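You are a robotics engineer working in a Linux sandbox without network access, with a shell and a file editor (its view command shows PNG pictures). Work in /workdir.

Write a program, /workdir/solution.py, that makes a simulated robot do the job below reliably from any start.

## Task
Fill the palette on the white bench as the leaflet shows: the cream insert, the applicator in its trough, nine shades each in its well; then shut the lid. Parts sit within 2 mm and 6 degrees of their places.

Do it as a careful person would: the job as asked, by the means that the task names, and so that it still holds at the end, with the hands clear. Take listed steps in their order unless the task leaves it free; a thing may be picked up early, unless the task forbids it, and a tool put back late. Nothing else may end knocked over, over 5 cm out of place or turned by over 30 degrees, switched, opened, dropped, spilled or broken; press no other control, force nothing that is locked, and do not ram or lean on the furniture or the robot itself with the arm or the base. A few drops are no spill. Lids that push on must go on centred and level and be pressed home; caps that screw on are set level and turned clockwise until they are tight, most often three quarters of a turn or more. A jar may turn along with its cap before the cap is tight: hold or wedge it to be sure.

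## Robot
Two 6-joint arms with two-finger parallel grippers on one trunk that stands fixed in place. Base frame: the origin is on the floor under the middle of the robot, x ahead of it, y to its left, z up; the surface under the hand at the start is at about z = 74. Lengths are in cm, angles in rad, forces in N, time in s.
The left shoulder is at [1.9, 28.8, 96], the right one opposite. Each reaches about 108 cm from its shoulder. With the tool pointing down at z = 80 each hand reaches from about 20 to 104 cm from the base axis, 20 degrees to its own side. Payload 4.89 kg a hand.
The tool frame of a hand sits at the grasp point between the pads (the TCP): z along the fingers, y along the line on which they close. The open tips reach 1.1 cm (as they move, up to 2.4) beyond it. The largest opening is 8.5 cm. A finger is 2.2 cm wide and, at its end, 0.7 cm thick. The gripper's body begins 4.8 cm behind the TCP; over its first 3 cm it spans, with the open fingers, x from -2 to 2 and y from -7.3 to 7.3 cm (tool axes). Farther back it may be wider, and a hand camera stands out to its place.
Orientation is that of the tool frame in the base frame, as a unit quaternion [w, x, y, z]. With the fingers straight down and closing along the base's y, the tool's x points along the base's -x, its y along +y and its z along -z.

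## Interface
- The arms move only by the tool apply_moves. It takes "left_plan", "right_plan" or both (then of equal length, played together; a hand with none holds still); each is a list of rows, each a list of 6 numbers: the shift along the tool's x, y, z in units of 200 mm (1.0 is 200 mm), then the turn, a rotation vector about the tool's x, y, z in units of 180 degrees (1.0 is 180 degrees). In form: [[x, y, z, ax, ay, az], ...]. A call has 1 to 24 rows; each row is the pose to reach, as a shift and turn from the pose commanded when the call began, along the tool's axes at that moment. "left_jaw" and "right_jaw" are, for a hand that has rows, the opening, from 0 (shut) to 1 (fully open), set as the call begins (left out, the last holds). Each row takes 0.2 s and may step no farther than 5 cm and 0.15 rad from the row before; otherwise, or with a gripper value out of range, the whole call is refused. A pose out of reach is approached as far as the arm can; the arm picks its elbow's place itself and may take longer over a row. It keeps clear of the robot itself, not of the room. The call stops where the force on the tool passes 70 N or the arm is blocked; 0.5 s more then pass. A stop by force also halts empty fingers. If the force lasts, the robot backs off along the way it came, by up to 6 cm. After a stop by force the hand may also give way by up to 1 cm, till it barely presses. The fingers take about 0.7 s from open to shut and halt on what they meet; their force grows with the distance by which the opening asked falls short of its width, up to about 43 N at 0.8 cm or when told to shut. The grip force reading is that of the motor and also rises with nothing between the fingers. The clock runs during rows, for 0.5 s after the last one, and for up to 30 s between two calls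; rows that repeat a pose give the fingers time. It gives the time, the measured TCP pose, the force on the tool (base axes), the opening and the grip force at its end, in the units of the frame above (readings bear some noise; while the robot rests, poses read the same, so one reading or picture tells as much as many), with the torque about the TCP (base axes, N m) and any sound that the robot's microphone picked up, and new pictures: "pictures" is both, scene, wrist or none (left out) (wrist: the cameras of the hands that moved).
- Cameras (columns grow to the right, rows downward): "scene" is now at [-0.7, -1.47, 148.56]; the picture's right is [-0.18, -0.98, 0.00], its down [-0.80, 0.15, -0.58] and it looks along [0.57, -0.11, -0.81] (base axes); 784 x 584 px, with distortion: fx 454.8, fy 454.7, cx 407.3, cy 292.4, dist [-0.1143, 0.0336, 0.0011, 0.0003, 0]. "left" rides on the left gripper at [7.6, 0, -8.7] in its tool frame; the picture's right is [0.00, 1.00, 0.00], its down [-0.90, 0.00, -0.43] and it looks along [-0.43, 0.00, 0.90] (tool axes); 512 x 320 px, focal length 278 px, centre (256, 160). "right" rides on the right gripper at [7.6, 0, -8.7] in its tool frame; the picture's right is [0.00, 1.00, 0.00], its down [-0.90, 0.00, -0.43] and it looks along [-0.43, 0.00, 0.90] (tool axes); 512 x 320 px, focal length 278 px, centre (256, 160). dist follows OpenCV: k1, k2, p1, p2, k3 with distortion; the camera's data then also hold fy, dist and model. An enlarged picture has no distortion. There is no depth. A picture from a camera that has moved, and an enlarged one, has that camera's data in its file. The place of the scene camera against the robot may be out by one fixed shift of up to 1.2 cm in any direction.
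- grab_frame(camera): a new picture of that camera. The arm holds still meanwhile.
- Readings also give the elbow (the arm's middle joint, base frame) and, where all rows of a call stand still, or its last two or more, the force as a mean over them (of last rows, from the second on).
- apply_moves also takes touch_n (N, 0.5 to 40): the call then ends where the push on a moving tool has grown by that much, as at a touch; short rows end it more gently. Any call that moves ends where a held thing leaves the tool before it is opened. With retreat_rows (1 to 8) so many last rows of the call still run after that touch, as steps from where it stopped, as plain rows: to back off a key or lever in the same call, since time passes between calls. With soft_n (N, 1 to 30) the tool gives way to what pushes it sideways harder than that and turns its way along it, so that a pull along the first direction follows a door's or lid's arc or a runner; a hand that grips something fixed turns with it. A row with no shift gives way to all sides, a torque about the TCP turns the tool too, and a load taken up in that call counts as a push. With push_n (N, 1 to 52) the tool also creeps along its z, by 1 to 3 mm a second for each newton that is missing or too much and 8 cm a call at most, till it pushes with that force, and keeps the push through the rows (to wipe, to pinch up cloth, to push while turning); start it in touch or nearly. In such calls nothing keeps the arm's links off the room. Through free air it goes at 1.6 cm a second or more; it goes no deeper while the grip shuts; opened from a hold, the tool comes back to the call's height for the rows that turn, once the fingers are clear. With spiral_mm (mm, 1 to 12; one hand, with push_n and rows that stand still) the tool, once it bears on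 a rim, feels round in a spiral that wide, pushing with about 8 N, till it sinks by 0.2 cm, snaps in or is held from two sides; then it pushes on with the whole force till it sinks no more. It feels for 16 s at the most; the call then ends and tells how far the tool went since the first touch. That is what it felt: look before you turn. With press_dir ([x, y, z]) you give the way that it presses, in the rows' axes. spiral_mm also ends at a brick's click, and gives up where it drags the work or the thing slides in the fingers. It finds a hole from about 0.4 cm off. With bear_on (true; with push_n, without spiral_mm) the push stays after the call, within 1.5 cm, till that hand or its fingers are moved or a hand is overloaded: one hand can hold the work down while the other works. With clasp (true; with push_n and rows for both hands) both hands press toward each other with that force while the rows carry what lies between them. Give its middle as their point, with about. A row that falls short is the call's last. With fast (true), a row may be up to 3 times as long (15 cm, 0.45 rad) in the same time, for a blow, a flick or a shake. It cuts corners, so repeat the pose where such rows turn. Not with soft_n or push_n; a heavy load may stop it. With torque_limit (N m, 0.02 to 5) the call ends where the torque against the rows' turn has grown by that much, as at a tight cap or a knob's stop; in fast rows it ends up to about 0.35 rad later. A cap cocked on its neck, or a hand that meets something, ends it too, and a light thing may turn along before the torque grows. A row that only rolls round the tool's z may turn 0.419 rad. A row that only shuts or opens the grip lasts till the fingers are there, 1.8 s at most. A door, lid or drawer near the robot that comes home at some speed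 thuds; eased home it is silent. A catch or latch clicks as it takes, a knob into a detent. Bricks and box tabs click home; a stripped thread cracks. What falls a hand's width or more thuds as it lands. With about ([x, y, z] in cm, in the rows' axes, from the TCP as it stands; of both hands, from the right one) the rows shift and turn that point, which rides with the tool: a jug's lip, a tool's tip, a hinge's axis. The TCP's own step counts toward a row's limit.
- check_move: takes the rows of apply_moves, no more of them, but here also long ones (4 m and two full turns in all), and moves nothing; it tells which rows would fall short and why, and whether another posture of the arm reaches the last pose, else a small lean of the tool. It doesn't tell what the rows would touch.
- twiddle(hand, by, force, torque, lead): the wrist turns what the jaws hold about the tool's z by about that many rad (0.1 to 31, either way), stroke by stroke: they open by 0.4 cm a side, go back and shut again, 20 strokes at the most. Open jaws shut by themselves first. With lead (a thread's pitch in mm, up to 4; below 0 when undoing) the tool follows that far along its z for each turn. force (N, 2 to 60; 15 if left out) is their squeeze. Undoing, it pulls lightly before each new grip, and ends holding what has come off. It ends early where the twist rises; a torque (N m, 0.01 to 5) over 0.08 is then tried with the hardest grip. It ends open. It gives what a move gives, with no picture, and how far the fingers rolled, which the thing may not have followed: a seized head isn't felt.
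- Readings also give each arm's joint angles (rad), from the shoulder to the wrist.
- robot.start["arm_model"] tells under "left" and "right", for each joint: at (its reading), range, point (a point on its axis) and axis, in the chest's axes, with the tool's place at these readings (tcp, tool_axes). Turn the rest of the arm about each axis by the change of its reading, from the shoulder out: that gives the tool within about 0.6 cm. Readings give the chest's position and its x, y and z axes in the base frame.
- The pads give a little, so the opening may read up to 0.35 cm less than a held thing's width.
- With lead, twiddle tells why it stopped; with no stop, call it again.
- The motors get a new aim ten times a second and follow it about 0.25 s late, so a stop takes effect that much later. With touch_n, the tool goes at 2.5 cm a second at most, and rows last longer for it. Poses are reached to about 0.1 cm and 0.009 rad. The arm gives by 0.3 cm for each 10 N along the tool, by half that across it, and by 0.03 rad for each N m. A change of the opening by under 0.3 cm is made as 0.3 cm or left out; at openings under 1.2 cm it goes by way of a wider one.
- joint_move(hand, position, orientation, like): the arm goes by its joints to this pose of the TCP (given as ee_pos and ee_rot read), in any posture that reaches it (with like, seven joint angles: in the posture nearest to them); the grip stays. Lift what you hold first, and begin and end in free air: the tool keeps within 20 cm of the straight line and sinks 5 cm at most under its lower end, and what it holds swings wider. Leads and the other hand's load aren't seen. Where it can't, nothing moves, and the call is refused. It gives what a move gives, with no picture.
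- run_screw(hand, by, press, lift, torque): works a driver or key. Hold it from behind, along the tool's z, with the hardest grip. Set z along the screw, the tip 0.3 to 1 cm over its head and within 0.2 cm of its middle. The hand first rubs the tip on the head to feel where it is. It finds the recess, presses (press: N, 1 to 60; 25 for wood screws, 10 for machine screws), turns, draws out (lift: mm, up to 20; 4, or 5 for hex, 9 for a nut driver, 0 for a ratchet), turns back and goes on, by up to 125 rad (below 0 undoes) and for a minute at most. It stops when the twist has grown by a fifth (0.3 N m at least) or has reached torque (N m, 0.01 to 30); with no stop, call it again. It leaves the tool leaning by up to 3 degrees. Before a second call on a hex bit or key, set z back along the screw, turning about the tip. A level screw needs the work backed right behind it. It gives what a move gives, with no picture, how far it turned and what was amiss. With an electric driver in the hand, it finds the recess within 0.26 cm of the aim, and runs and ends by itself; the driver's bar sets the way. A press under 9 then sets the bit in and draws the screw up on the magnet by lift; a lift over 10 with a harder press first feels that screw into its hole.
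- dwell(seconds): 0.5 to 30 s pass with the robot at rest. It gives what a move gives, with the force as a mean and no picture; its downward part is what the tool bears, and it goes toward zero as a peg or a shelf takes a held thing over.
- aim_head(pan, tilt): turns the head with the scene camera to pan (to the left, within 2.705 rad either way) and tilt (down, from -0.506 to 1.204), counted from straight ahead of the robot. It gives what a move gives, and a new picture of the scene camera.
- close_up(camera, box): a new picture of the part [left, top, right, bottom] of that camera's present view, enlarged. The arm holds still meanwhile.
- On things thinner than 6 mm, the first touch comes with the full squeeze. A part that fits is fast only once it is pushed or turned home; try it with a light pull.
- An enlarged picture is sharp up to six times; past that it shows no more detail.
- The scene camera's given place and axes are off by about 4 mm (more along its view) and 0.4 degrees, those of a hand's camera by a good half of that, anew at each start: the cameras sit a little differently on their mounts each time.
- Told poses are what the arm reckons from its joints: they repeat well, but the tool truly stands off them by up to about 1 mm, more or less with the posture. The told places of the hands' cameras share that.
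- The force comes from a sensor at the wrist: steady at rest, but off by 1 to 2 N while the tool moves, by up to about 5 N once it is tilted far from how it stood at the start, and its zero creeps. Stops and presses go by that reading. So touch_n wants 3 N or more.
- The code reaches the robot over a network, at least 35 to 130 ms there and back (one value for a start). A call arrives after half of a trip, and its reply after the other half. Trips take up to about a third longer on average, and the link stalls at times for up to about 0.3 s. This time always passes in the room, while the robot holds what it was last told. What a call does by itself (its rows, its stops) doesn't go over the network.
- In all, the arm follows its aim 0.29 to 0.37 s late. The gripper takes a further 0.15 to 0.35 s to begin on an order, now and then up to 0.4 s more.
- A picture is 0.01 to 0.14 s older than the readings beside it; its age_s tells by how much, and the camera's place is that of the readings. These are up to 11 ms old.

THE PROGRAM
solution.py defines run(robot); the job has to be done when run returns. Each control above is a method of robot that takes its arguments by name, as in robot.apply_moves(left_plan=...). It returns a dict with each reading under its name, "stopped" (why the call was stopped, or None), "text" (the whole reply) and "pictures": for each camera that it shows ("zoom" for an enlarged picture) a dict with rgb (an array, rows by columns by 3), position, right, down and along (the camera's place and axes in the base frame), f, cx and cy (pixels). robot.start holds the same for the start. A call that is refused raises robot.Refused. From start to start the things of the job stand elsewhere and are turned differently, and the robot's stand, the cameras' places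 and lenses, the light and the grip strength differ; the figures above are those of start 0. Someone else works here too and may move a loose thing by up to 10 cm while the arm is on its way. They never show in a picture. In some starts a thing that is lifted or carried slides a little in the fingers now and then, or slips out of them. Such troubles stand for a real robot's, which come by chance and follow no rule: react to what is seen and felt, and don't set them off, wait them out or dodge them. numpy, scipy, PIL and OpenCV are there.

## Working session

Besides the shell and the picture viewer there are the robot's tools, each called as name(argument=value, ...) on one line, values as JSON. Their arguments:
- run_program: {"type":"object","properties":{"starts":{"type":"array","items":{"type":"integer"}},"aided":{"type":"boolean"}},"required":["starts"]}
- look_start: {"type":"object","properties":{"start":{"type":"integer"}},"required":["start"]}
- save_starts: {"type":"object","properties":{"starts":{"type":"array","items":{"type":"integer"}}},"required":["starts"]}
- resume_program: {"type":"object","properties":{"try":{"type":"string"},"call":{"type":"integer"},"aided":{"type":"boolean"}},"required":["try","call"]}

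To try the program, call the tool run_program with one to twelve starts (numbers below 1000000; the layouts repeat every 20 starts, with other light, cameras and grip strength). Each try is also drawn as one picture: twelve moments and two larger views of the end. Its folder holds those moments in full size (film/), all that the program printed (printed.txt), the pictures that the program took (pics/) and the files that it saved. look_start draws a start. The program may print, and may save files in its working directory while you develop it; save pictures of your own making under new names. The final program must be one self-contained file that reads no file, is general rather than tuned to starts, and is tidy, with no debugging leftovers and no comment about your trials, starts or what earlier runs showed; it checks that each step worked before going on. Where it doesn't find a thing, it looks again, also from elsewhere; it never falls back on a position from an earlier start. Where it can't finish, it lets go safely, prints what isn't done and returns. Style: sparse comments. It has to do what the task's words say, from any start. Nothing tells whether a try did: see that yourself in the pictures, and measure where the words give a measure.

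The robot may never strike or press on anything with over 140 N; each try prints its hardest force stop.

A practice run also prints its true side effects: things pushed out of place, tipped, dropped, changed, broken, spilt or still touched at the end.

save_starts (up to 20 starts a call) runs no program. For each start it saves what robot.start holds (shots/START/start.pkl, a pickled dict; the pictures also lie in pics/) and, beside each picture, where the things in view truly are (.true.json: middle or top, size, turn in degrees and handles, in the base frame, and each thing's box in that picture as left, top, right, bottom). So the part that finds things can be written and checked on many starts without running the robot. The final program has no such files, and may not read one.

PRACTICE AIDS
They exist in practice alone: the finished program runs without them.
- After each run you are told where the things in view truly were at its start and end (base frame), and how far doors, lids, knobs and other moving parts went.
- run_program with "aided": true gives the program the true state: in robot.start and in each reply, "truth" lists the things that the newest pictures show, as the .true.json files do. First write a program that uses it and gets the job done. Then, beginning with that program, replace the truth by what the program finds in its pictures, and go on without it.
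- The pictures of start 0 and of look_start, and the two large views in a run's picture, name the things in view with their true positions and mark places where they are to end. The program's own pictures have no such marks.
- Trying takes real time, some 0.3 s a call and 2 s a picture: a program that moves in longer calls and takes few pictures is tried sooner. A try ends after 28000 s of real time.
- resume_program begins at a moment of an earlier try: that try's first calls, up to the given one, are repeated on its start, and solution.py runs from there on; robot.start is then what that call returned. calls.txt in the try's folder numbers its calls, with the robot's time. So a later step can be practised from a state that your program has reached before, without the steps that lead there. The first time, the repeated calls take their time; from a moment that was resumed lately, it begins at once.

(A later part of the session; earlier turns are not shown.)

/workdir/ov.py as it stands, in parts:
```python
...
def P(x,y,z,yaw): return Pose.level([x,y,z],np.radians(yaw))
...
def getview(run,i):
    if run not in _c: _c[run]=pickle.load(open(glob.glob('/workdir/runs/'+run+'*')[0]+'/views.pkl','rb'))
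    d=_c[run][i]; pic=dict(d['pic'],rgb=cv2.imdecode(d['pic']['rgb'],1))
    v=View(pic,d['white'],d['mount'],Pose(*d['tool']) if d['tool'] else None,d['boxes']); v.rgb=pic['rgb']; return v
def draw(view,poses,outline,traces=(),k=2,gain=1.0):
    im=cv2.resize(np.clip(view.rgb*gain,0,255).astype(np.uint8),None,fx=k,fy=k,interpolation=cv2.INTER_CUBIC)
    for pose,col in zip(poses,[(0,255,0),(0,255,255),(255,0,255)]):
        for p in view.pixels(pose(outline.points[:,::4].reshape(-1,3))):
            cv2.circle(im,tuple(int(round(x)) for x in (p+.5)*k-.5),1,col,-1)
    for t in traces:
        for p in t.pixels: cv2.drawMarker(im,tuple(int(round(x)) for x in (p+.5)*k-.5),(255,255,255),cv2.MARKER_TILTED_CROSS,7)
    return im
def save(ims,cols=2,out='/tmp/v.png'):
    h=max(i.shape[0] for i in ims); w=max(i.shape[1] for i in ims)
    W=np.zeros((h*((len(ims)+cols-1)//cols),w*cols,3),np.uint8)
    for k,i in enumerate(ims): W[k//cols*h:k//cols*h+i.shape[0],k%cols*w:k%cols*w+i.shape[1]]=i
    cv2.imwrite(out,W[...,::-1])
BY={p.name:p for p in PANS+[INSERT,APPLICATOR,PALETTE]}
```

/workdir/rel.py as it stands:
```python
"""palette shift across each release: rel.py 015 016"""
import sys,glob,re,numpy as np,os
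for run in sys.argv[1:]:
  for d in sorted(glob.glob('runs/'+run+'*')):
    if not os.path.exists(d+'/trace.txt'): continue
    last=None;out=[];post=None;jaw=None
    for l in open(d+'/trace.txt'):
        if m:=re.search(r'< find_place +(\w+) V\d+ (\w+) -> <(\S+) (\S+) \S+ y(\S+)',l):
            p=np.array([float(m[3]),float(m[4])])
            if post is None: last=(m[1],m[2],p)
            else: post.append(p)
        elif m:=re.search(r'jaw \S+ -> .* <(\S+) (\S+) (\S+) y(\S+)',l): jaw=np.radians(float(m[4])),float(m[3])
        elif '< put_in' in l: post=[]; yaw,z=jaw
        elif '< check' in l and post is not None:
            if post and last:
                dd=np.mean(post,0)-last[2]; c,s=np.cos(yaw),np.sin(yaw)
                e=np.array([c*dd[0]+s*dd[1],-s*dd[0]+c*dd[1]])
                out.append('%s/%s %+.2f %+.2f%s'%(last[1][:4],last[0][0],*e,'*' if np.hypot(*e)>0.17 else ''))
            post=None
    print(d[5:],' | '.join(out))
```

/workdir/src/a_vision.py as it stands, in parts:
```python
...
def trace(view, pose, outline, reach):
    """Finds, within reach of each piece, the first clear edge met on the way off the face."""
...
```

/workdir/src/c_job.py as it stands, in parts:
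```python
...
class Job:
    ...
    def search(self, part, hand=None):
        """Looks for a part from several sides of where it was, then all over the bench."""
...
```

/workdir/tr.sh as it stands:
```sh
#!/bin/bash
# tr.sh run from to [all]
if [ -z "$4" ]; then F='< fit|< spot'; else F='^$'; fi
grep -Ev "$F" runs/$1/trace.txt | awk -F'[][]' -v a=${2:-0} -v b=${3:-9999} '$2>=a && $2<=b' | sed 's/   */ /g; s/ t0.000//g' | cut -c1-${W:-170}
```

run_program(starts=[11,12,14,16,17], aided=true)

```text
start 11: the program ran to its end; ended at 321 s after 173 calls; force stops 0; side effects: none; picture: runs/021_start11/film.png
truly, at the start (base frame, cm): papaya palette middle [67.8, -15.3, 74.6], turned 143.0 degrees; nine well insert middle [67.4, -42.2, 75.4], turned -91.0 degrees; square ivory matte pan middle [53.5, 26.1, 75.5], turned -98.0 degrees; round peach metallic pan middle [58.0, -42.0, 75.5], turned -91.0 degrees; square lemon shimmer pan middle [52.2, -35.0, 75.5], turned -91.0 degrees; square pink metallic pan middle [57.6, 11.8, 75.5], turned -98.0 degrees; round coral red matte pan middle [52.6, 19.4, 75.5], turned -98.0 degrees; square marigold satin pan middle [51.9, -48.6, 75.5], turned -91.0 degrees; square lilac matte pan middle [59.4, 25.3, 75.5], turned -98.0 degrees; round berry glitter pan middle [58.2, -35.2, 75.5], turned -91.0 degrees; round cocoa satin pan middle [51.7, 12.6, 75.5], turned -98.0 degrees; sponge applicator middle [68.1, 17.3, 75.6], turned 172.0 degrees; round cobalt metallic pan middle [52.0, -41.8, 75.5], turned -91.0 degrees; papaya palette lid middle [60.0, -25.6, 79.7], turned to 140.0 degrees (shut 0.0, open 140.0); square fern shimmer pan middle [58.5, 18.6, 75.5], turned -98.0 degrees; square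 lagoon matte pan middle [57.9, -48.7, 75.5], turned -91.0 degrees
truly, at the end (base frame, cm): papaya palette middle [67.9, -14.9, 74.6], turned 146.0 degrees; nine well insert middle [67.3, -15.7, 74.9], turned 146.0 degrees; square ivory matte pan middle [70.2, -21.9, 75.4], turned -71.0 degrees; round peach metallic pan middle [58.0, -42.0, 75.5], turned -91.0 degrees; square lemon shimmer pan middle [52.2, -35.0, 75.5], turned -91.0 degrees; square pink metallic pan middle [57.6, 11.8, 75.5], turned -98.0 degrees; round coral red matte pan middle [52.6, 19.4, 75.5], turned -98.0 degrees; square marigold satin pan middle [51.9, -48.6, 75.5], turned -91.0 degrees; square lilac matte pan middle [59.4, 25.3, 75.5], turned -98.0 degrees; round berry glitter pan middle [58.2, -35.2, 75.5], turned -91.0 degrees; round cocoa satin pan middle [51.7, 12.6, 75.5], turned -98.0 degrees; sponge applicator middle [71.2, -9.9, 74.7], turned -124.0 degrees; round cobalt metallic pan middle [52.0, -41.8, 75.5], turned -91.0 degrees; square lagoon matte pan middle [57.9, -48.7, 75.5], turned -91.0 degrees; papaya palette lid middle [60.7, -25.6, 79.7], turned to 140.0 degrees (shut 0.0, open 140.0); right eyeshadow tray middle [61.6, -42.0, 74.6], turned -91.0 degrees
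truly, parts that move: papaya palette lid turns from 0 (shut) to 140 (open) degrees: 140 at the start, 140 to 140 on the way, 140 at the end
Stopped: row 1 steps farther than a row can; nothing moved. Not done: ivory, peach, lemon, pink, coral, marigold, lilac, berry, cocoa, lid.

start 12: the program ran to its end; ended at 851 s after 520 calls; force stops 0; side effects: none; picture: runs/021_start12/film.png
truly, at the start (base frame, cm): papaya palette middle [46.1, -6.2, 74.6], turned 85.0 degrees; nine well insert middle [51.8, -38.7, 75.4], turned -90.0 degrees; square ivory matte pan middle [33.8, 24.1, 75.5], turned -74.0 degrees; round peach metallic pan middle [42.4, -38.6, 75.5], turned -90.0 degrees; square lemon shimmer pan middle [36.4, -31.8, 75.5], turned -90.0 degrees; square pink metallic pan middle [43.3, 12.7, 75.5], turned -74.0 degrees; round coral red matte pan middle [35.7, 17.6, 75.5], turned -74.0 degrees; square marigold satin pan middle [36.4, -45.4, 75.5], turned -90.0 degrees; square lilac matte pan middle [39.5, 25.8, 75.5], turned -74.0 degrees; round berry glitter pan middle [42.4, -31.8, 75.5], turned -90.0 degrees; round cocoa satin pan middle [37.5, 11.0, 75.5], turned -74.0 degrees; sponge applicator middle [50.7, 21.9, 75.6], turned -164.0 degrees; square lagoon matte pan middle [42.4, -45.4, 75.5], turned -90.0 degrees; right eyeshadow tray middle [46.0, -38.6, 74.6], turned -90.0 degrees; round cobalt metallic pan middle [36.4, -38.6, 75.5], turned -90.0 degrees; leaflet middle [78.3, -1.7, 87.3], turned -87.0 degrees
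truly, at the end (base frame, cm): papaya palette middle [46.1, -6.2, 74.6], turned 85.0 degrees; nine well insert middle [45.1, -6.1, 74.9], turned 176.0 degrees; square ivory matte pan middle [41.4, -9.2, 74.9], turned -94.0 degrees; round peach metallic pan middle [41.8, -5.9, 74.9], turned -95.0 degrees; square lemon shimmer pan middle [42.0, -2.5, 74.9], turned -94.0 degrees; square pink metallic pan middle [44.8, -9.6, 74.9], turned -95.0 degrees; round coral red matte pan middle [45.1, -6.1, 74.9], turned -77.0 degrees; square marigold satin pan middle [45.3, -2.8, 74.9], turned -95.0 degrees; square lilac matte pan middle [48.2, -9.8, 74.9], turned -95.0 degrees; round berry glitter pan middle [48.4, -6.4, 74.9], turned -95.0 degrees; round cocoa satin pan middle [48.7, -3.0, 74.9], turned -76.0 degrees; sponge applicator middle [51.8, -6.6, 74.7], turned -5.0 degrees; square lagoon matte pan middle [42.4, -45.4, 75.5], turned -90.0 degrees; right eyeshadow tray middle [46.0, -38.6, 74.6], turned -90.0 degrees; round cobalt metallic pan middle [36.4, -38.6, 75.5], turned -90.0 degrees
truly, parts that move: papaya palette lid turns from 0 (shut) to 140 (open) degrees: 140 at the start, 140 to 140 on the way, 140 at the end
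Stopped: the palette can't be measured. Not done: lid.

start 14: the program ran to its end; ended at 1050 s after 600 calls; force stops 0; side effects: none; picture: runs/021_start14/film.png
truly, at the start (base frame, cm): papaya palette middle [38.5, -11.6, 74.6], turned -160.0 degrees; nine well insert middle [51.6, -39.6, 75.4], turned -93.0 degrees; square ivory matte pan middle [39.0, 24.7, 75.5], turned -91.0 degrees; round peach metallic pan middle [42.2, -39.2, 75.5], turned -93.0 degrees; square lemon shimmer pan middle [36.5, -32.1, 75.5], turned -93.0 degrees; square pink metallic pan middle [44.8, 11.0, 75.5], turned -91.0 degrees; round coral red matte pan middle [38.9, 17.9, 75.5], turned -91.0 degrees; square marigold satin pan middle [35.9, -45.7, 75.5], turned -93.0 degrees; square lilac matte pan middle [45.0, 24.6, 75.5], turned -91.0 degrees; round berry glitter pan middle [42.5, -32.4, 75.5], turned -93.0 degrees; round cocoa satin pan middle [38.8, 11.1, 75.5], turned -91.0 degrees; sponge applicator middle [54.6, 17.6, 75.6], turned 179.0 degrees; leaflet middle [76.7, -17.0, 87.3], turned -83.0 degrees; papaya palette lid middle [42.9, -23.8, 79.7], turned to 140.0 degrees (shut 0.0, open 140.0); left eyeshadow tray middle [48.5, 17.7, 74.8], turned -91.0 degrees; square fern shimmer pan middle [44.9, 17.8, 75.5], turned -91.0 degrees
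truly, at the end (base frame, cm): papaya palette middle [37.4, -8.3, 74.6], turned -160.0 degrees; nine well insert middle [37.7, -9.3, 74.9], turned -160.0 degrees; square ivory matte pan middle [42.1, -11.3, 74.9], turned -70.0 degrees; round peach metallic pan middle [39.0, -12.5, 74.9], turned -71.0 degrees; square lemon shimmer pan middle [35.8, -13.6, 74.9], turned -160.0 degrees; square pink metallic pan middle [41.0, -8.1, 74.9], turned -70.0 degrees; round coral red matte pan middle [37.8, -9.2, 74.9], turned -70.0 degrees; square marigold satin pan middle [34.6, -10.5, 74.9], turned -70.0 degrees; square lilac matte pan middle [39.8, -5.1, 75.6], turned 22.0 degrees; round berry glitter pan middle [42.5, -32.4, 75.5], turned -93.0 degrees; round cocoa satin pan middle [38.8, 11.1, 75.5], turned -91.0 degrees; sponge applicator middle [36.1, -5.9, 75.4], turned 113.0 degrees; square lagoon matte pan middle [41.9, -46.0, 75.5], turned -93.0 degrees; right eyeshadow tray middle [45.8, -39.4, 74.6], turned -93.0 degrees; round cobalt metallic pan middle [36.2, -38.9, 75.5], turned -93.0 degrees; papaya palette lid middle [41.8, -20.5, 79.7], turned to 140.0 degrees (shut 0.0, open 140.0)
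truly, parts that move: papaya palette lid turns from 0 (shut) to 140 (open) degrees: 140 at the start, 140 to 140 on the way, 140 at the end
Stopped: the lilac can't be brought to its place. Not done: lilac, berry, cocoa, lid.

start 16: the program ran to its end; ended at 895 s after 478 calls; force stops 0; side effects: none; picture: runs/021_start16/film.png
truly, at the start (base frame, cm): papaya palette middle [52.6, 2.5, 74.6], turned -166.0 degrees; nine well insert middle [60.0, -27.8, 75.4], turned -83.0 degrees; square ivory matte pan middle [48.9, 41.0, 75.5], turned -100.0 degrees; round peach metallic pan middle [50.7, -28.9, 75.5], turned -83.0 degrees; square lemon shimmer pan middle [43.9, -22.8, 75.5], turned -83.0 degrees; square pink metallic pan middle [52.6, 26.5, 75.5], turned -100.0 degrees; round coral red matte pan middle [47.8, 34.2, 75.5], turned -100.0 degrees; square marigold satin pan middle [45.5, -36.3, 75.5], turned -83.0 degrees; square lilac matte pan middle [54.8, 40.0, 75.5], turned -100.0 degrees; round berry glitter pan middle [49.9, -22.1, 75.5], turned -83.0 degrees; round cocoa satin pan middle [46.7, 27.5, 75.5], turned -100.0 degrees; sponge applicator middle [63.3, 31.6, 75.6], turned 170.0 degrees; square fern shimmer pan middle [53.7, 33.3, 75.5], turned -100.0 degrees; left eyeshadow tray middle [57.3, 32.7, 74.8], turned -100.0 degrees; square lagoon matte pan middle [51.5, -35.6, 75.5], turned -83.0 degrees; right eyeshadow tray middle [54.3, -28.5, 74.6], turned -83.0 degrees
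truly, at the end (base frame, cm): papaya palette middle [58.5, 2.4, 74.6], turned -178.0 degrees; nine well insert middle [58.4, 1.3, 74.9], turned 2.0 degrees; square ivory matte pan middle [62.0, -1.9, 74.9], turned -88.0 degrees; round peach metallic pan middle [58.5, -2.0, 74.9], turned -83.0 degrees; square lemon shimmer pan middle [55.2, -2.1, 74.9], turned -89.0 degrees; square pink metallic pan middle [61.8, 1.5, 74.9], turned -88.0 degrees; round coral red matte pan middle [58.5, 1.4, 74.9], turned -95.0 degrees; square marigold satin pan middle [55.0, 1.2, 74.9], turned -88.0 degrees; square lilac matte pan middle [61.8, 4.8, 74.9], turned -88.0 degrees; round berry glitter pan middle [58.3, 4.7, 74.9], turned -109.0 degrees; round cocoa satin pan middle [54.9, 4.6, 74.9], turned -98.0 degrees; sponge applicator middle [58.2, 8.1, 74.7], turned 91.0 degrees; square lagoon matte pan middle [51.5, -35.6, 75.5], turned -83.0 degrees; square fern shimmer pan middle [53.8, 33.2, 75.5], turned -100.0 degrees; left eyeshadow tray middle [57.4, 32.6, 74.8], turned -100.0 degrees; round cobalt metallic pan middle [44.7, -29.6, 75.5], turned -83.0 degrees
truly, parts that move: papaya palette lid turns from 0 (shut) to 140 (open) degrees: 140 at the start, -0 to 140 on the way, -0 at the end

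start 17: the program ran to its end; ended at 1123 s after 650 calls; force stops 0; side effects: none; picture: runs/021_start17/film.png
truly, at the start (base frame, cm): papaya palette middle [63.6, 1.0, 74.6], turned -173.0 degrees; nine well insert middle [73.3, -28.7, 75.4], turned -88.0 degrees; square ivory matte pan middle [56.4, 36.7, 75.5], turned -102.0 degrees; round peach metallic pan middle [63.9, -29.0, 75.5], turned -88.0 degrees; square lemon shimmer pan middle [57.7, -22.4, 75.5], turned -88.0 degrees; square pink metallic pan middle [59.5, 22.1, 75.5], turned -102.0 degrees; round coral red matte pan middle [55.0, 30.0, 75.5], turned -102.0 degrees; square marigold satin pan middle [58.1, -35.9, 75.5], turned -88.0 degrees; square lilac matte pan middle [62.2, 35.5, 75.5], turned -102.0 degrees; round berry glitter pan middle [63.7, -22.2, 75.5], turned -88.0 degrees; round cocoa satin pan middle [53.6, 23.3, 75.5], turned -102.0 degrees; sponge applicator middle [70.4, 26.9, 75.6], turned 168.0 degrees; square fern shimmer pan middle [60.9, 28.8, 75.5], turned -102.0 degrees; square lagoon matte pan middle [64.1, -35.8, 75.5], turned -88.0 degrees; left eyeshadow tray middle [64.4, 28.1, 74.8], turned -102.0 degrees; right eyeshadow tray middle [67.5, -28.9, 74.6], turned -88.0 degrees
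truly, at the end (base frame, cm): papaya palette middle [63.6, 1.7, 74.6], turned -175.0 degrees; nine well insert middle [63.6, 0.7, 74.9], turned 6.0 degrees; square ivory matte pan middle [67.3, -2.3, 74.9], turned -85.0 degrees; round peach metallic pan middle [63.9, -2.6, 74.9], turned -84.0 degrees; square lemon shimmer pan middle [60.5, -3.0, 74.9], turned -174.0 degrees; square pink metallic pan middle [67.1, 1.0, 74.9], turned -84.0 degrees; round coral red matte pan middle [63.7, 0.6, 74.9], turned -97.0 degrees; square marigold satin pan middle [60.2, 0.3, 74.9], turned -85.0 degrees; square lilac matte pan middle [66.7, 4.5, 74.9], turned -84.0 degrees; round berry glitter pan middle [63.3, 4.1, 74.9], turned -158.0 degrees; round cocoa satin pan middle [59.9, 3.7, 74.9], turned -97.0 degrees; sponge applicator middle [63.1, 7.4, 74.7], turned -85.0 degrees; square lagoon matte pan middle [64.1, -35.8, 75.5], turned -88.0 degrees; round cobalt metallic pan middle [57.9, -29.2, 75.5], turned -88.0 degrees; square fern shimmer pan middle [61.0, 28.8, 75.5], turned -102.0 degrees; left eyeshadow tray middle [64.5, 28.1, 74.8], turned -102.0 degrees
truly, parts that move: papaya palette lid turns from 0 (shut) to 140 (open) degrees: 140 at the start, -0 to 140 on the way, -0 at the end
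```

```bash
cd /workdir; ls runs | tail -1; python3 sm.py 021; python3 rel.py 021
```

```text
021_start17
021_start11 l inse:g[LOST@40]-g+ appl:g+ ivor:g
      END inse 0.07 appl 0.25 ivor 2.42 z+0.5 peac 24.56 z+0.6 lemo 21.06 z+0.6 pink 32.03 z+0.6 cora 38.12 z+0.6 mari 36.94 z+0.6 lila 42.09 z+0.6 berr 24.83 z+0.6 coco 27.84 z+0.6 pal [67.9, -14.9] 146.0
021_start12 l inse:g+ appl:g(z+0.18@103)+ ivor:g+ peac:g+ lemo:g+ pink:g+ cora:g+ mari:g+ lila:g+ berr:g+ coco:g+ OVER:++++-+-++++++SlSlSlSlSl
      END inse 0.05 appl 0.06 ivor 0.04 peac 0.14 lemo 0.08 pink 0.09 cora 0.05 mari 0.07 lila 0.04 berr 0.05 coco 0.01 pal [46.1, -6.2] 85.0
021_start14 l{left hand out of reach, approached as @9}{left hand out of reach, approached as @13} inse:g+ appl:g+ ivor:g-P-P-P-P-P+ peac:g+ lemo:Dg(z-0.11@316)+ pink:g+ cora:g+ mari:g+ lila:g-P-P-P-P-P-g
      END inse 0.06 appl 3.08 z+0.7 ivor 0.03 peac 0.08 lemo 0.09 pink 0.05 cora 0.10 mari 0.06 lila 0.17 z+0.7 berr 26.96 z+0.6 coco 19.13 z+0.6 pal [37.4, -8.3] -160.0
021_start16 l inse:g+ appl:g+ ivor:g+ peac:g+ lemo:g+ pink:g+ cora:g+ mari:g+ lila:g+ berr:g+ coco:g+ OVER:++++-+++-+-+++ LID:{heard: click@464}+
      END inse 0.15 appl 0.11 ivor 0.06 peac 0.16 lemo 0.09 pink 0.14 cora 0.06 mari 0.14 lila 0.07 berr 0.13 coco 0.12 pal [58.5, 2.4] -178.0
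021_start17 ll inse:g+ appl:g+ ivor:g+ peac:g+ lemo:DSlSlg+ pink:g+ cora:g+ mari:g-P+ lila:g+ berr:Dg+ coco:gff+ OVER:+-?++-+++-++++ appl:g+ OVER:++++-+-++-+-+++ LID:{heard: click@636}+
      END inse 0.11 appl 0.06 ivor 0.15 peac 0.18 lemo 0.15 pink 0.02 cora 0.05 mari 0.12 lila 0.15 berr 0.10 coco 0.09 pal [63.6, 1.7] -175.0
021_start11 inse/r +0.00 +0.07 | appl/l +0.01 +0.06
021_start12 inse/r +0.02 -0.03 | appl/l +0.00 -0.05 | ivor/l +0.03 -0.08 | peac/r +0.14 -0.04 | lemo/r +0.12 -0.07 | pink/l +0.02 -0.06 | cora/l +0.01 -0.04 | mari/r +0.15 -0.02 | lila/l +0.01 -0.03 | berr/r +0.12 +0.03 | coco/l +0.00 -0.06
021_start14 inse/r +0.02 -0.04 | appl/l +0.00 +0.01 | ivor/l -0.01 -0.01 | peac/r -0.02 +0.01 | lemo/r +0.01 -0.02 | pink/l +0.01 -0.01 | cora/l -0.00 -0.02 | mari/r +0.00 +0.01 | lila/l -0.01 +0.02
021_start16 inse/r -0.02 +0.12 | appl/l -0.01 +0.03 | ivor/l -0.02 +0.01 | peac/r -0.01 -0.01 | lemo/r -0.03 -0.04 | pink/l -0.03 +0.04 | cora/l -0.03 -0.02 | mari/r -0.01 -0.03 | lila/l -0.03 +0.04 | berr/r -0.02 +0.01 | coco/l -0.06 +0.05
021_start17 inse/r +0.03 +0.01 | appl/l +0.02 +0.04 | ivor/l -0.03 +0.05 | peac/r -0.05 +0.01 | lemo/r -0.01 +0.00 | pink/l +0.05 +0.08 | cora/l +0.04 +0.05 | mari/r -0.00 +0.05 | lila/l -0.01 +0.07 | berr/r +0.01 +0.06 | coco/l +0.01 -0.10 | appl/l +0.03 +0.03
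```

```bash
cd /workdir && ./tr.sh 021_start11 36 70 | cut -c1-200| head -40; echo ...; ./tr.sh 021_start11 140 175 all | grep -v spot | cut -c1-230
```

```text
[36] < feel_to right <67.44 -42.14 77.15 y88.7> -> False
[37] jaw 3.65 -> 4.05 20.80 lift 0.50 <67.41 -42.10 77.14 y88.5>
[37] < grip right insert <67.44 -42.14 75.58 y-1.3 t0.002> <67.44 -42.14 77.15 y88.7> 0.27 -> <-0.04 0.00 -1.56 y-0.0 t0.002>
[38] < route right <67.19 -16.09 78.77 y-37.0> arr -> (<67.41 -42.11 89.70 y88.6> <67.19 -16.09 89.70 y-37.0> <67.19 -16.09 78.77 y-37.0>)
[40] !! stopped in row 20 (right hand): the held thing left the tool; the commanded pose is now the measured one heard: thud
[41] < put_in right insert <-0.04 0.00 -1.56 y-0.0 t0.002> -> None
[42] jaw 5.20 -> 5.29 0.10 lift -0.20 <67.16 -16.06 78.81 y-37.0 t0.002>
[49] < find_place right V15 insert -> <67.17 -16.05 74.96 y143.1>
[49] < find_place right V16 insert -> <67.10 -16.06 74.96 y143.0>
[49] < find_place right V17 insert -> <67.15 -16.09 74.97 y143.0>
[49] < measure insert (V15 V16 V17) (<67.14 -16.07 74.96 y143.0>) (0.20 0.20 0.30 0.10 0.10 0.05) 0.20 0.01 -> (<67.13 -16.50 75.44 y145.8 t0.050> 1.00)
[49] < check right insert (V15 V16 V17) -> <67.13 -16.50 75.44 y145.8 t0.050>
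[49] < is_seated right insert <67.13 -16.50 75.44 y145.8 t0.050> -> False
[49] > locate right insert -0.60 True
[55] < measure insert (V18 V19 V20) (<67.15 -16.20 74.44 y57.0> <67.14 -16.46 75.04 y57.0> <67.12 -16.71 75.64 y57.0> <67.33 -16.20 74.44 y57.0 t0.150> <67.30 -16.46 75.0
[55] < locate -> (V18 V19 V20)
[58] < measure insert (V18 V19 V20 V21) (<67.14 -16.49 75.46 y55.8 t0.050>) -> (<67.13 -16.49 75.45 y55.8 t0.052> 1.00)
[58] < on_perch right insert V21 <67.13 -16.49 75.45 y55.8 t0.052> -> <67.13 -16.49 75.45 y55.8 t0.052>
[60] < feel_to right <67.13 -16.41 77.02 y-34.2 t0.052> -> False
[61] jaw 3.65 -> 4.08 23.40 lift 1.70 <67.08 -16.36 77.06 y-34.3 t0.048>
[61] < grip right insert <67.13 -16.49 75.45 y55.8 t0.052> <67.13 -16.41 77.02 y-34.2 t0.052> 0.27 -> <0.07 0.00 -1.61 y-0.0 t0.003>
[62] < route right <67.08 -16.02 78.76 y-37.0> arr -> (<67.08 -16.02 78.76 y-37.0>)
[65] < in_hand right V22 insert <0.07 0.00 -1.61 y-0.0 t0.003> -> <-0.04 0.11 -1.62 y-0.7 t0.005>
[65] TRUE held insert [ 0.101 0.037 -1.63 ] tilt 0 est <-0.04 0.11 -1.62 y-0.7 t0.005>
[66] < find_place right V23 insert -> <66.91 -15.98 74.96 y143.8>
[70] < feel_to right <66.89 -16.07 77.46 y-35.6 t0.004> 0.15 -> False
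...
[146] < fit (V44) <67.74 -15.36 75.15 y143.8> (0.15 0.15 0.01 0.00 0.00 0.01) -> (<67.77 -15.34 75.15 y143.9> 1.00)
[146] < find_place left V44 applicator -> <71.16 -10.70 74.65 y143.9>
[146] < fit (V45) <67.74 -15.36 75.15 y143.8> (0.15 0.15 0.01 0.00 0.00 0.01) -> (<67.79 -15.32 75.15 y143.8> 1.00)
[146] < find_place left V45 applicator -> <71.18 -10.68 74.65 y143.8>
[146] < fit (V46) <67.74 -15.36 75.15 y143.8> (0.15 0.15 0.01 0.00 0.00 0.01) -> (<67.77 -15.30 75.15 y143.8> 1.00)
[146] < find_place left V46 applicator -> <71.17 -10.66 74.65 y143.8>
[146] < fit (V44 V45 V46) <71.17 -10.68 74.65 y143.8> (0.20 0.20 0.30 0.10 0.10 0.05) 0.20 0.01 -> (<71.15 -10.65 74.81 y144.0 t0.212> 0.91)
[146] < measure applicator (V44 V45 V46) (<71.17 -10.68 74.65 y143.8>) (0.20 0.20 0.30 0.10 0.10 0.05) 0.20 0.01 -> (<71.15 -10.65 74.81 y143.9 t0.009> 0.91)
[146] < fit (V44 V45 V46) <71.15 -10.65 74.65 y143.9> (0.15 0.15 0.01 0.00 0.00 0.01) 0.20 0.01 -> (<71.19 -10.63 74.69 y143.8> 0.89)
[146] < check left applicator (V44 V45 V46) -> <71.19 -10.63 74.69 y143.8>
[146] < is_seated left applicator <71.19 -10.63 74.69 y143.8> -> True
[146] < fill -> None
[146] > fill ivory False
[146] > locate left ivory -0.13 False
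[148] < fit (V47) <53.40 26.20 75.40 y82.5> (0.30 0.30 1.00 0.01 0.01 0.10) -> (<53.39 26.17 75.50 y82.5 t0.001> 0.75)
[148] < locate -> (V47)
[151] < fit (V47 V48) <53.39 26.17 75.50 y82.5 t0.001> (0.30 0.30 0.60 0.20 0.20 0.10) 0.30 0.03 -> (<53.36 26.16 75.71 y82.0 t0.054> 0.91)
[151] < measure ivory (V47 V48) (<53.39 26.17 75.50 y82.5 t0.001>) -> (<53.36 26.16 75.71 y82.0 t0.054> 0.91)
[151] < fit (V48) <53.36 26.16 75.71 y82.0 t0.054> (0.15 0.15 0.01 0.00 0.00 0.01) 0.15 -> (<53.35 26.11 75.71 y81.8 t0.054> 1.00)
[151] < fit (V48) <53.43 26.15 75.60 y82.0> (0.15 0.15 0.01 0.00 0.00 0.01) 0.15 -> (<53.43 26.10 75.60 y82.1> 0.81)
[151] < on_perch left ivory V48 <53.36 26.16 75.71 y82.0 t0.054> -> <53.43 26.10 75.60 y82.1>
[153] < feel_to left <53.43 26.13 77.29 y-7.9> -> False
[154] jaw 2.20 -> 2.57 19.80 lift 0.90 <53.46 26.10 77.35 y-8.1 t0.008>
[154] < grip left ivory <53.43 26.10 75.60 y82.1> <53.43 26.13 77.29 y-7.9> 0.27 -> <-0.04 -0.04 -1.75 y0.0 t0.009>
[155] < route left <67.95 -20.92 78.95 y-36.2> arr -> (<67.95 -20.92 78.95 y-36.2>)
[157] < fit (V49) <67.96 -20.88 77.10 y-36.0 t0.016> (0.06 0.06 0.01 0.00 0.01 0.02) 0.20 -> (<67.94 -20.89 77.10 y-36.3 t0.014> 0.88)
[157] < in_hand left V49 ivory <-0.04 -0.04 -1.75 y0.0 t0.009> -> <-0.05 -0.04 -1.75 y-0.3 t0.016>
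[157] TRUE held ivory [-0.001 -0.027 -1.675] tilt 1 est <-0.05 -0.04 -1.75 y-0.3 t0.016>
[157] < fit (V49) <67.16 -16.17 74.97 y143.8> (0.15 0.15 0.01 0.00 0.00 0.01) -> (<67.21 -16.18 74.97 y143.9> 1.00)
[157] < find_place left V49 ivory -> <67.95 -20.93 75.02 y143.9>
[161] < feel_to left <68.02 -20.90 77.65 y-35.9 t0.002> 0.15 -> False
[165] settle 4 [ 0.004 0.014 0.005 0.003 -0.001 0.004]
[166] < fit (V51) <67.93 -20.94 75.89 y-36.4 t0.014> (0.06 0.06 0.01 0.00 0.01 0.02) 0.20 -> (<67.93 -20.93 75.89 y-36.4 t0.025> 0.56)
[166] < fit (V51) <67.93 -20.94 75.69 y-36.4 t0.014> (0.02 0.05 0.30 0.00 0.15 0.02) 0.25 -> (<67.97 -20.91 75.86 y-36.6 t0.079> 0.81)
[166] < fit (V51) <67.93 -20.94 75.69 y-36.4 t0.314> (0.02 0.05 0.30 0.00 0.15 0.02) 0.25 -> (<67.91 -20.88 75.94 y-36.7 t0.072> 0.81)
[166] < fit (V51) <67.93 -20.94 75.69 y-36.3 t0.286> (0.02 0.05 0.30 0.00 0.15 0.02) 0.25 -> (<67.95 -20.89 75.64 y-36.7 t0.154> 0.81)
[166] < fit (V51) <67.93 -20.94 75.39 y-36.4 t0.014> (0.02 0.05 0.30 0.00 0.15 0.02) 0.25 -> (<67.96 -20.90 75.67 y-36.8 t0.111> 0.81)
[166] < fit (V51) <67.93 -20.94 75.39 y-36.4 t0.314> (0.02 0.05 0.30 0.00 0.15 0.02) 0.25 -> (<67.86 -20.83 75.86 y-36.0 t0.236> 0.88)
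[166] < fit (V51) <67.93 -20.94 75.39 y-36.3 t0.286> (0.02 0.05 0.30 0.00 0.15 0.02) 0.25 -> (<67.98 -20.88 75.40 y-35.8 t0.294> 0.75)
[166] < fit (V51) <67.93 -20.94 76.09 y-36.4 t0.014> (0.02 0.05 0.30 0.00 0.15 0.02) 0.25 -> (<67.96 -20.91 75.86 y-36.8 t0.073> 0.81)
[166] < fit (V51) <67.93 -20.94 76.09 y-36.4 t0.314> (0.02 0.05 0.30 0.00 0.15 0.02) 0.25 -> (<68.03 -20.96 75.87 y-36.4 t0.245> 1.00)
[166] < fit (V51) <67.93 -20.94 76.09 y-36.3 t0.286> (0.02 0.05 0.30 0.00 0.15 0.02) 0.25 -> (<67.95 -20.91 76.06 y-36.2 t0.070> 0.81)
[166] < in_hand left V51 ivory <-0.05 -0.04 -1.75 y-0.3 t0.016> -> <0.04 -0.04 -1.77 y-0.3 t0.246>
[166] TRUE held ivory [ 0.043 -0.052 -1.665] tilt 1 est <0.04 -0.04 -1.77 y-0.3 t0.246>
[166] < fit (V51) <67.21 -16.18 74.97 y143.9> (0.15 0.15 0.01 0.00 0.00 0.01) -> (<67.22 -16.18 74.97 y143.8> 1.00)
[166] < find_place left V51 ivory -> <67.96 -20.93 75.02 y143.8>
[167] < feel_to left <68.01 -20.93 76.39 y-36.0 t0.002> 0.20 -> True
[168] jaw 3.57 -> 3.55 0.10 lift 3.10 <68.02 -20.92 77.46 y-36.1 t0.006>
[171] END inse 0.07 appl 0.25 ivor 2.42 z+0.5 peac 24.56 z+0.6 lemo 21.06 z+0.6 pink 32.03 z+0.6 cora 38.12 z+0.6 mari 36.94 z+0.6 lila 42.09 z+0.6 berr 24.83 z+0.6 coco 
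```

```bash
cd /workdir && cat > t3.py <<'E'
from ov import *
import re
ims=[]
for run,name in (('021_start11','ivory'),('021_start14','ivory'),('021_start12','ivory'),('021_start14','lemon'),('021_start14','lilac'),('021_start17','marigold')):
    L=[l for l in open(f'runs/{run}/trace.txt') if '< in_hand' in l and name in l]
    l=L[min(len(L)-1,1)]
    m=re.search(r'V(\d+) \w+ <(\S+) (\S+) (\S+) y(\S+)',l)
    v=getview(run,int(m[1])); part=BY[name]
    p=v.tool@P(*map(float,m.groups()[1:]))
    ims.append(draw(v,[p],part.held_outline,[trace(v,p,part.held_outline,0.2)],k=2,gain=1.3)[150:640,200:830])
    print(l.strip())
save(ims,3)
E
python3 t3.py
```

```text
[166]   < in_hand  left V51 ivory <-0.05 -0.04 -1.75 y-0.3 t0.016> -> <0.04 -0.04 -1.77 y-0.3 t0.246>
[133]   < in_hand  left V45 ivory <0.00 -0.00 -1.74 y0.4 t0.012> -> <0.00 -0.01 -1.74 y-0.3 t0.014>
[150]   < in_hand  left V46 ivory <0.03 0.02 -1.65 y0.0 t0.022> -> <0.05 0.04 -1.65 y-0.2 t0.007>
[322]   < in_hand  right V78 lemon <0.01 0.12 -1.77 y0.2 t0.075> -> <0.03 0.12 -1.77 y0.4 t0.071>
[444]   < in_hand  left V111 lilac <0.01 -0.00 -1.66 y-0.0 t0.015> -> <0.03 -0.00 -1.66 y0.2 t0.017>
[364]   < in_hand  right V107 marigold <-0.10 0.02 -1.72 y-0.3 t0.002> -> <-0.04 0.02 -1.72 y-0.1 t0.005>
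```

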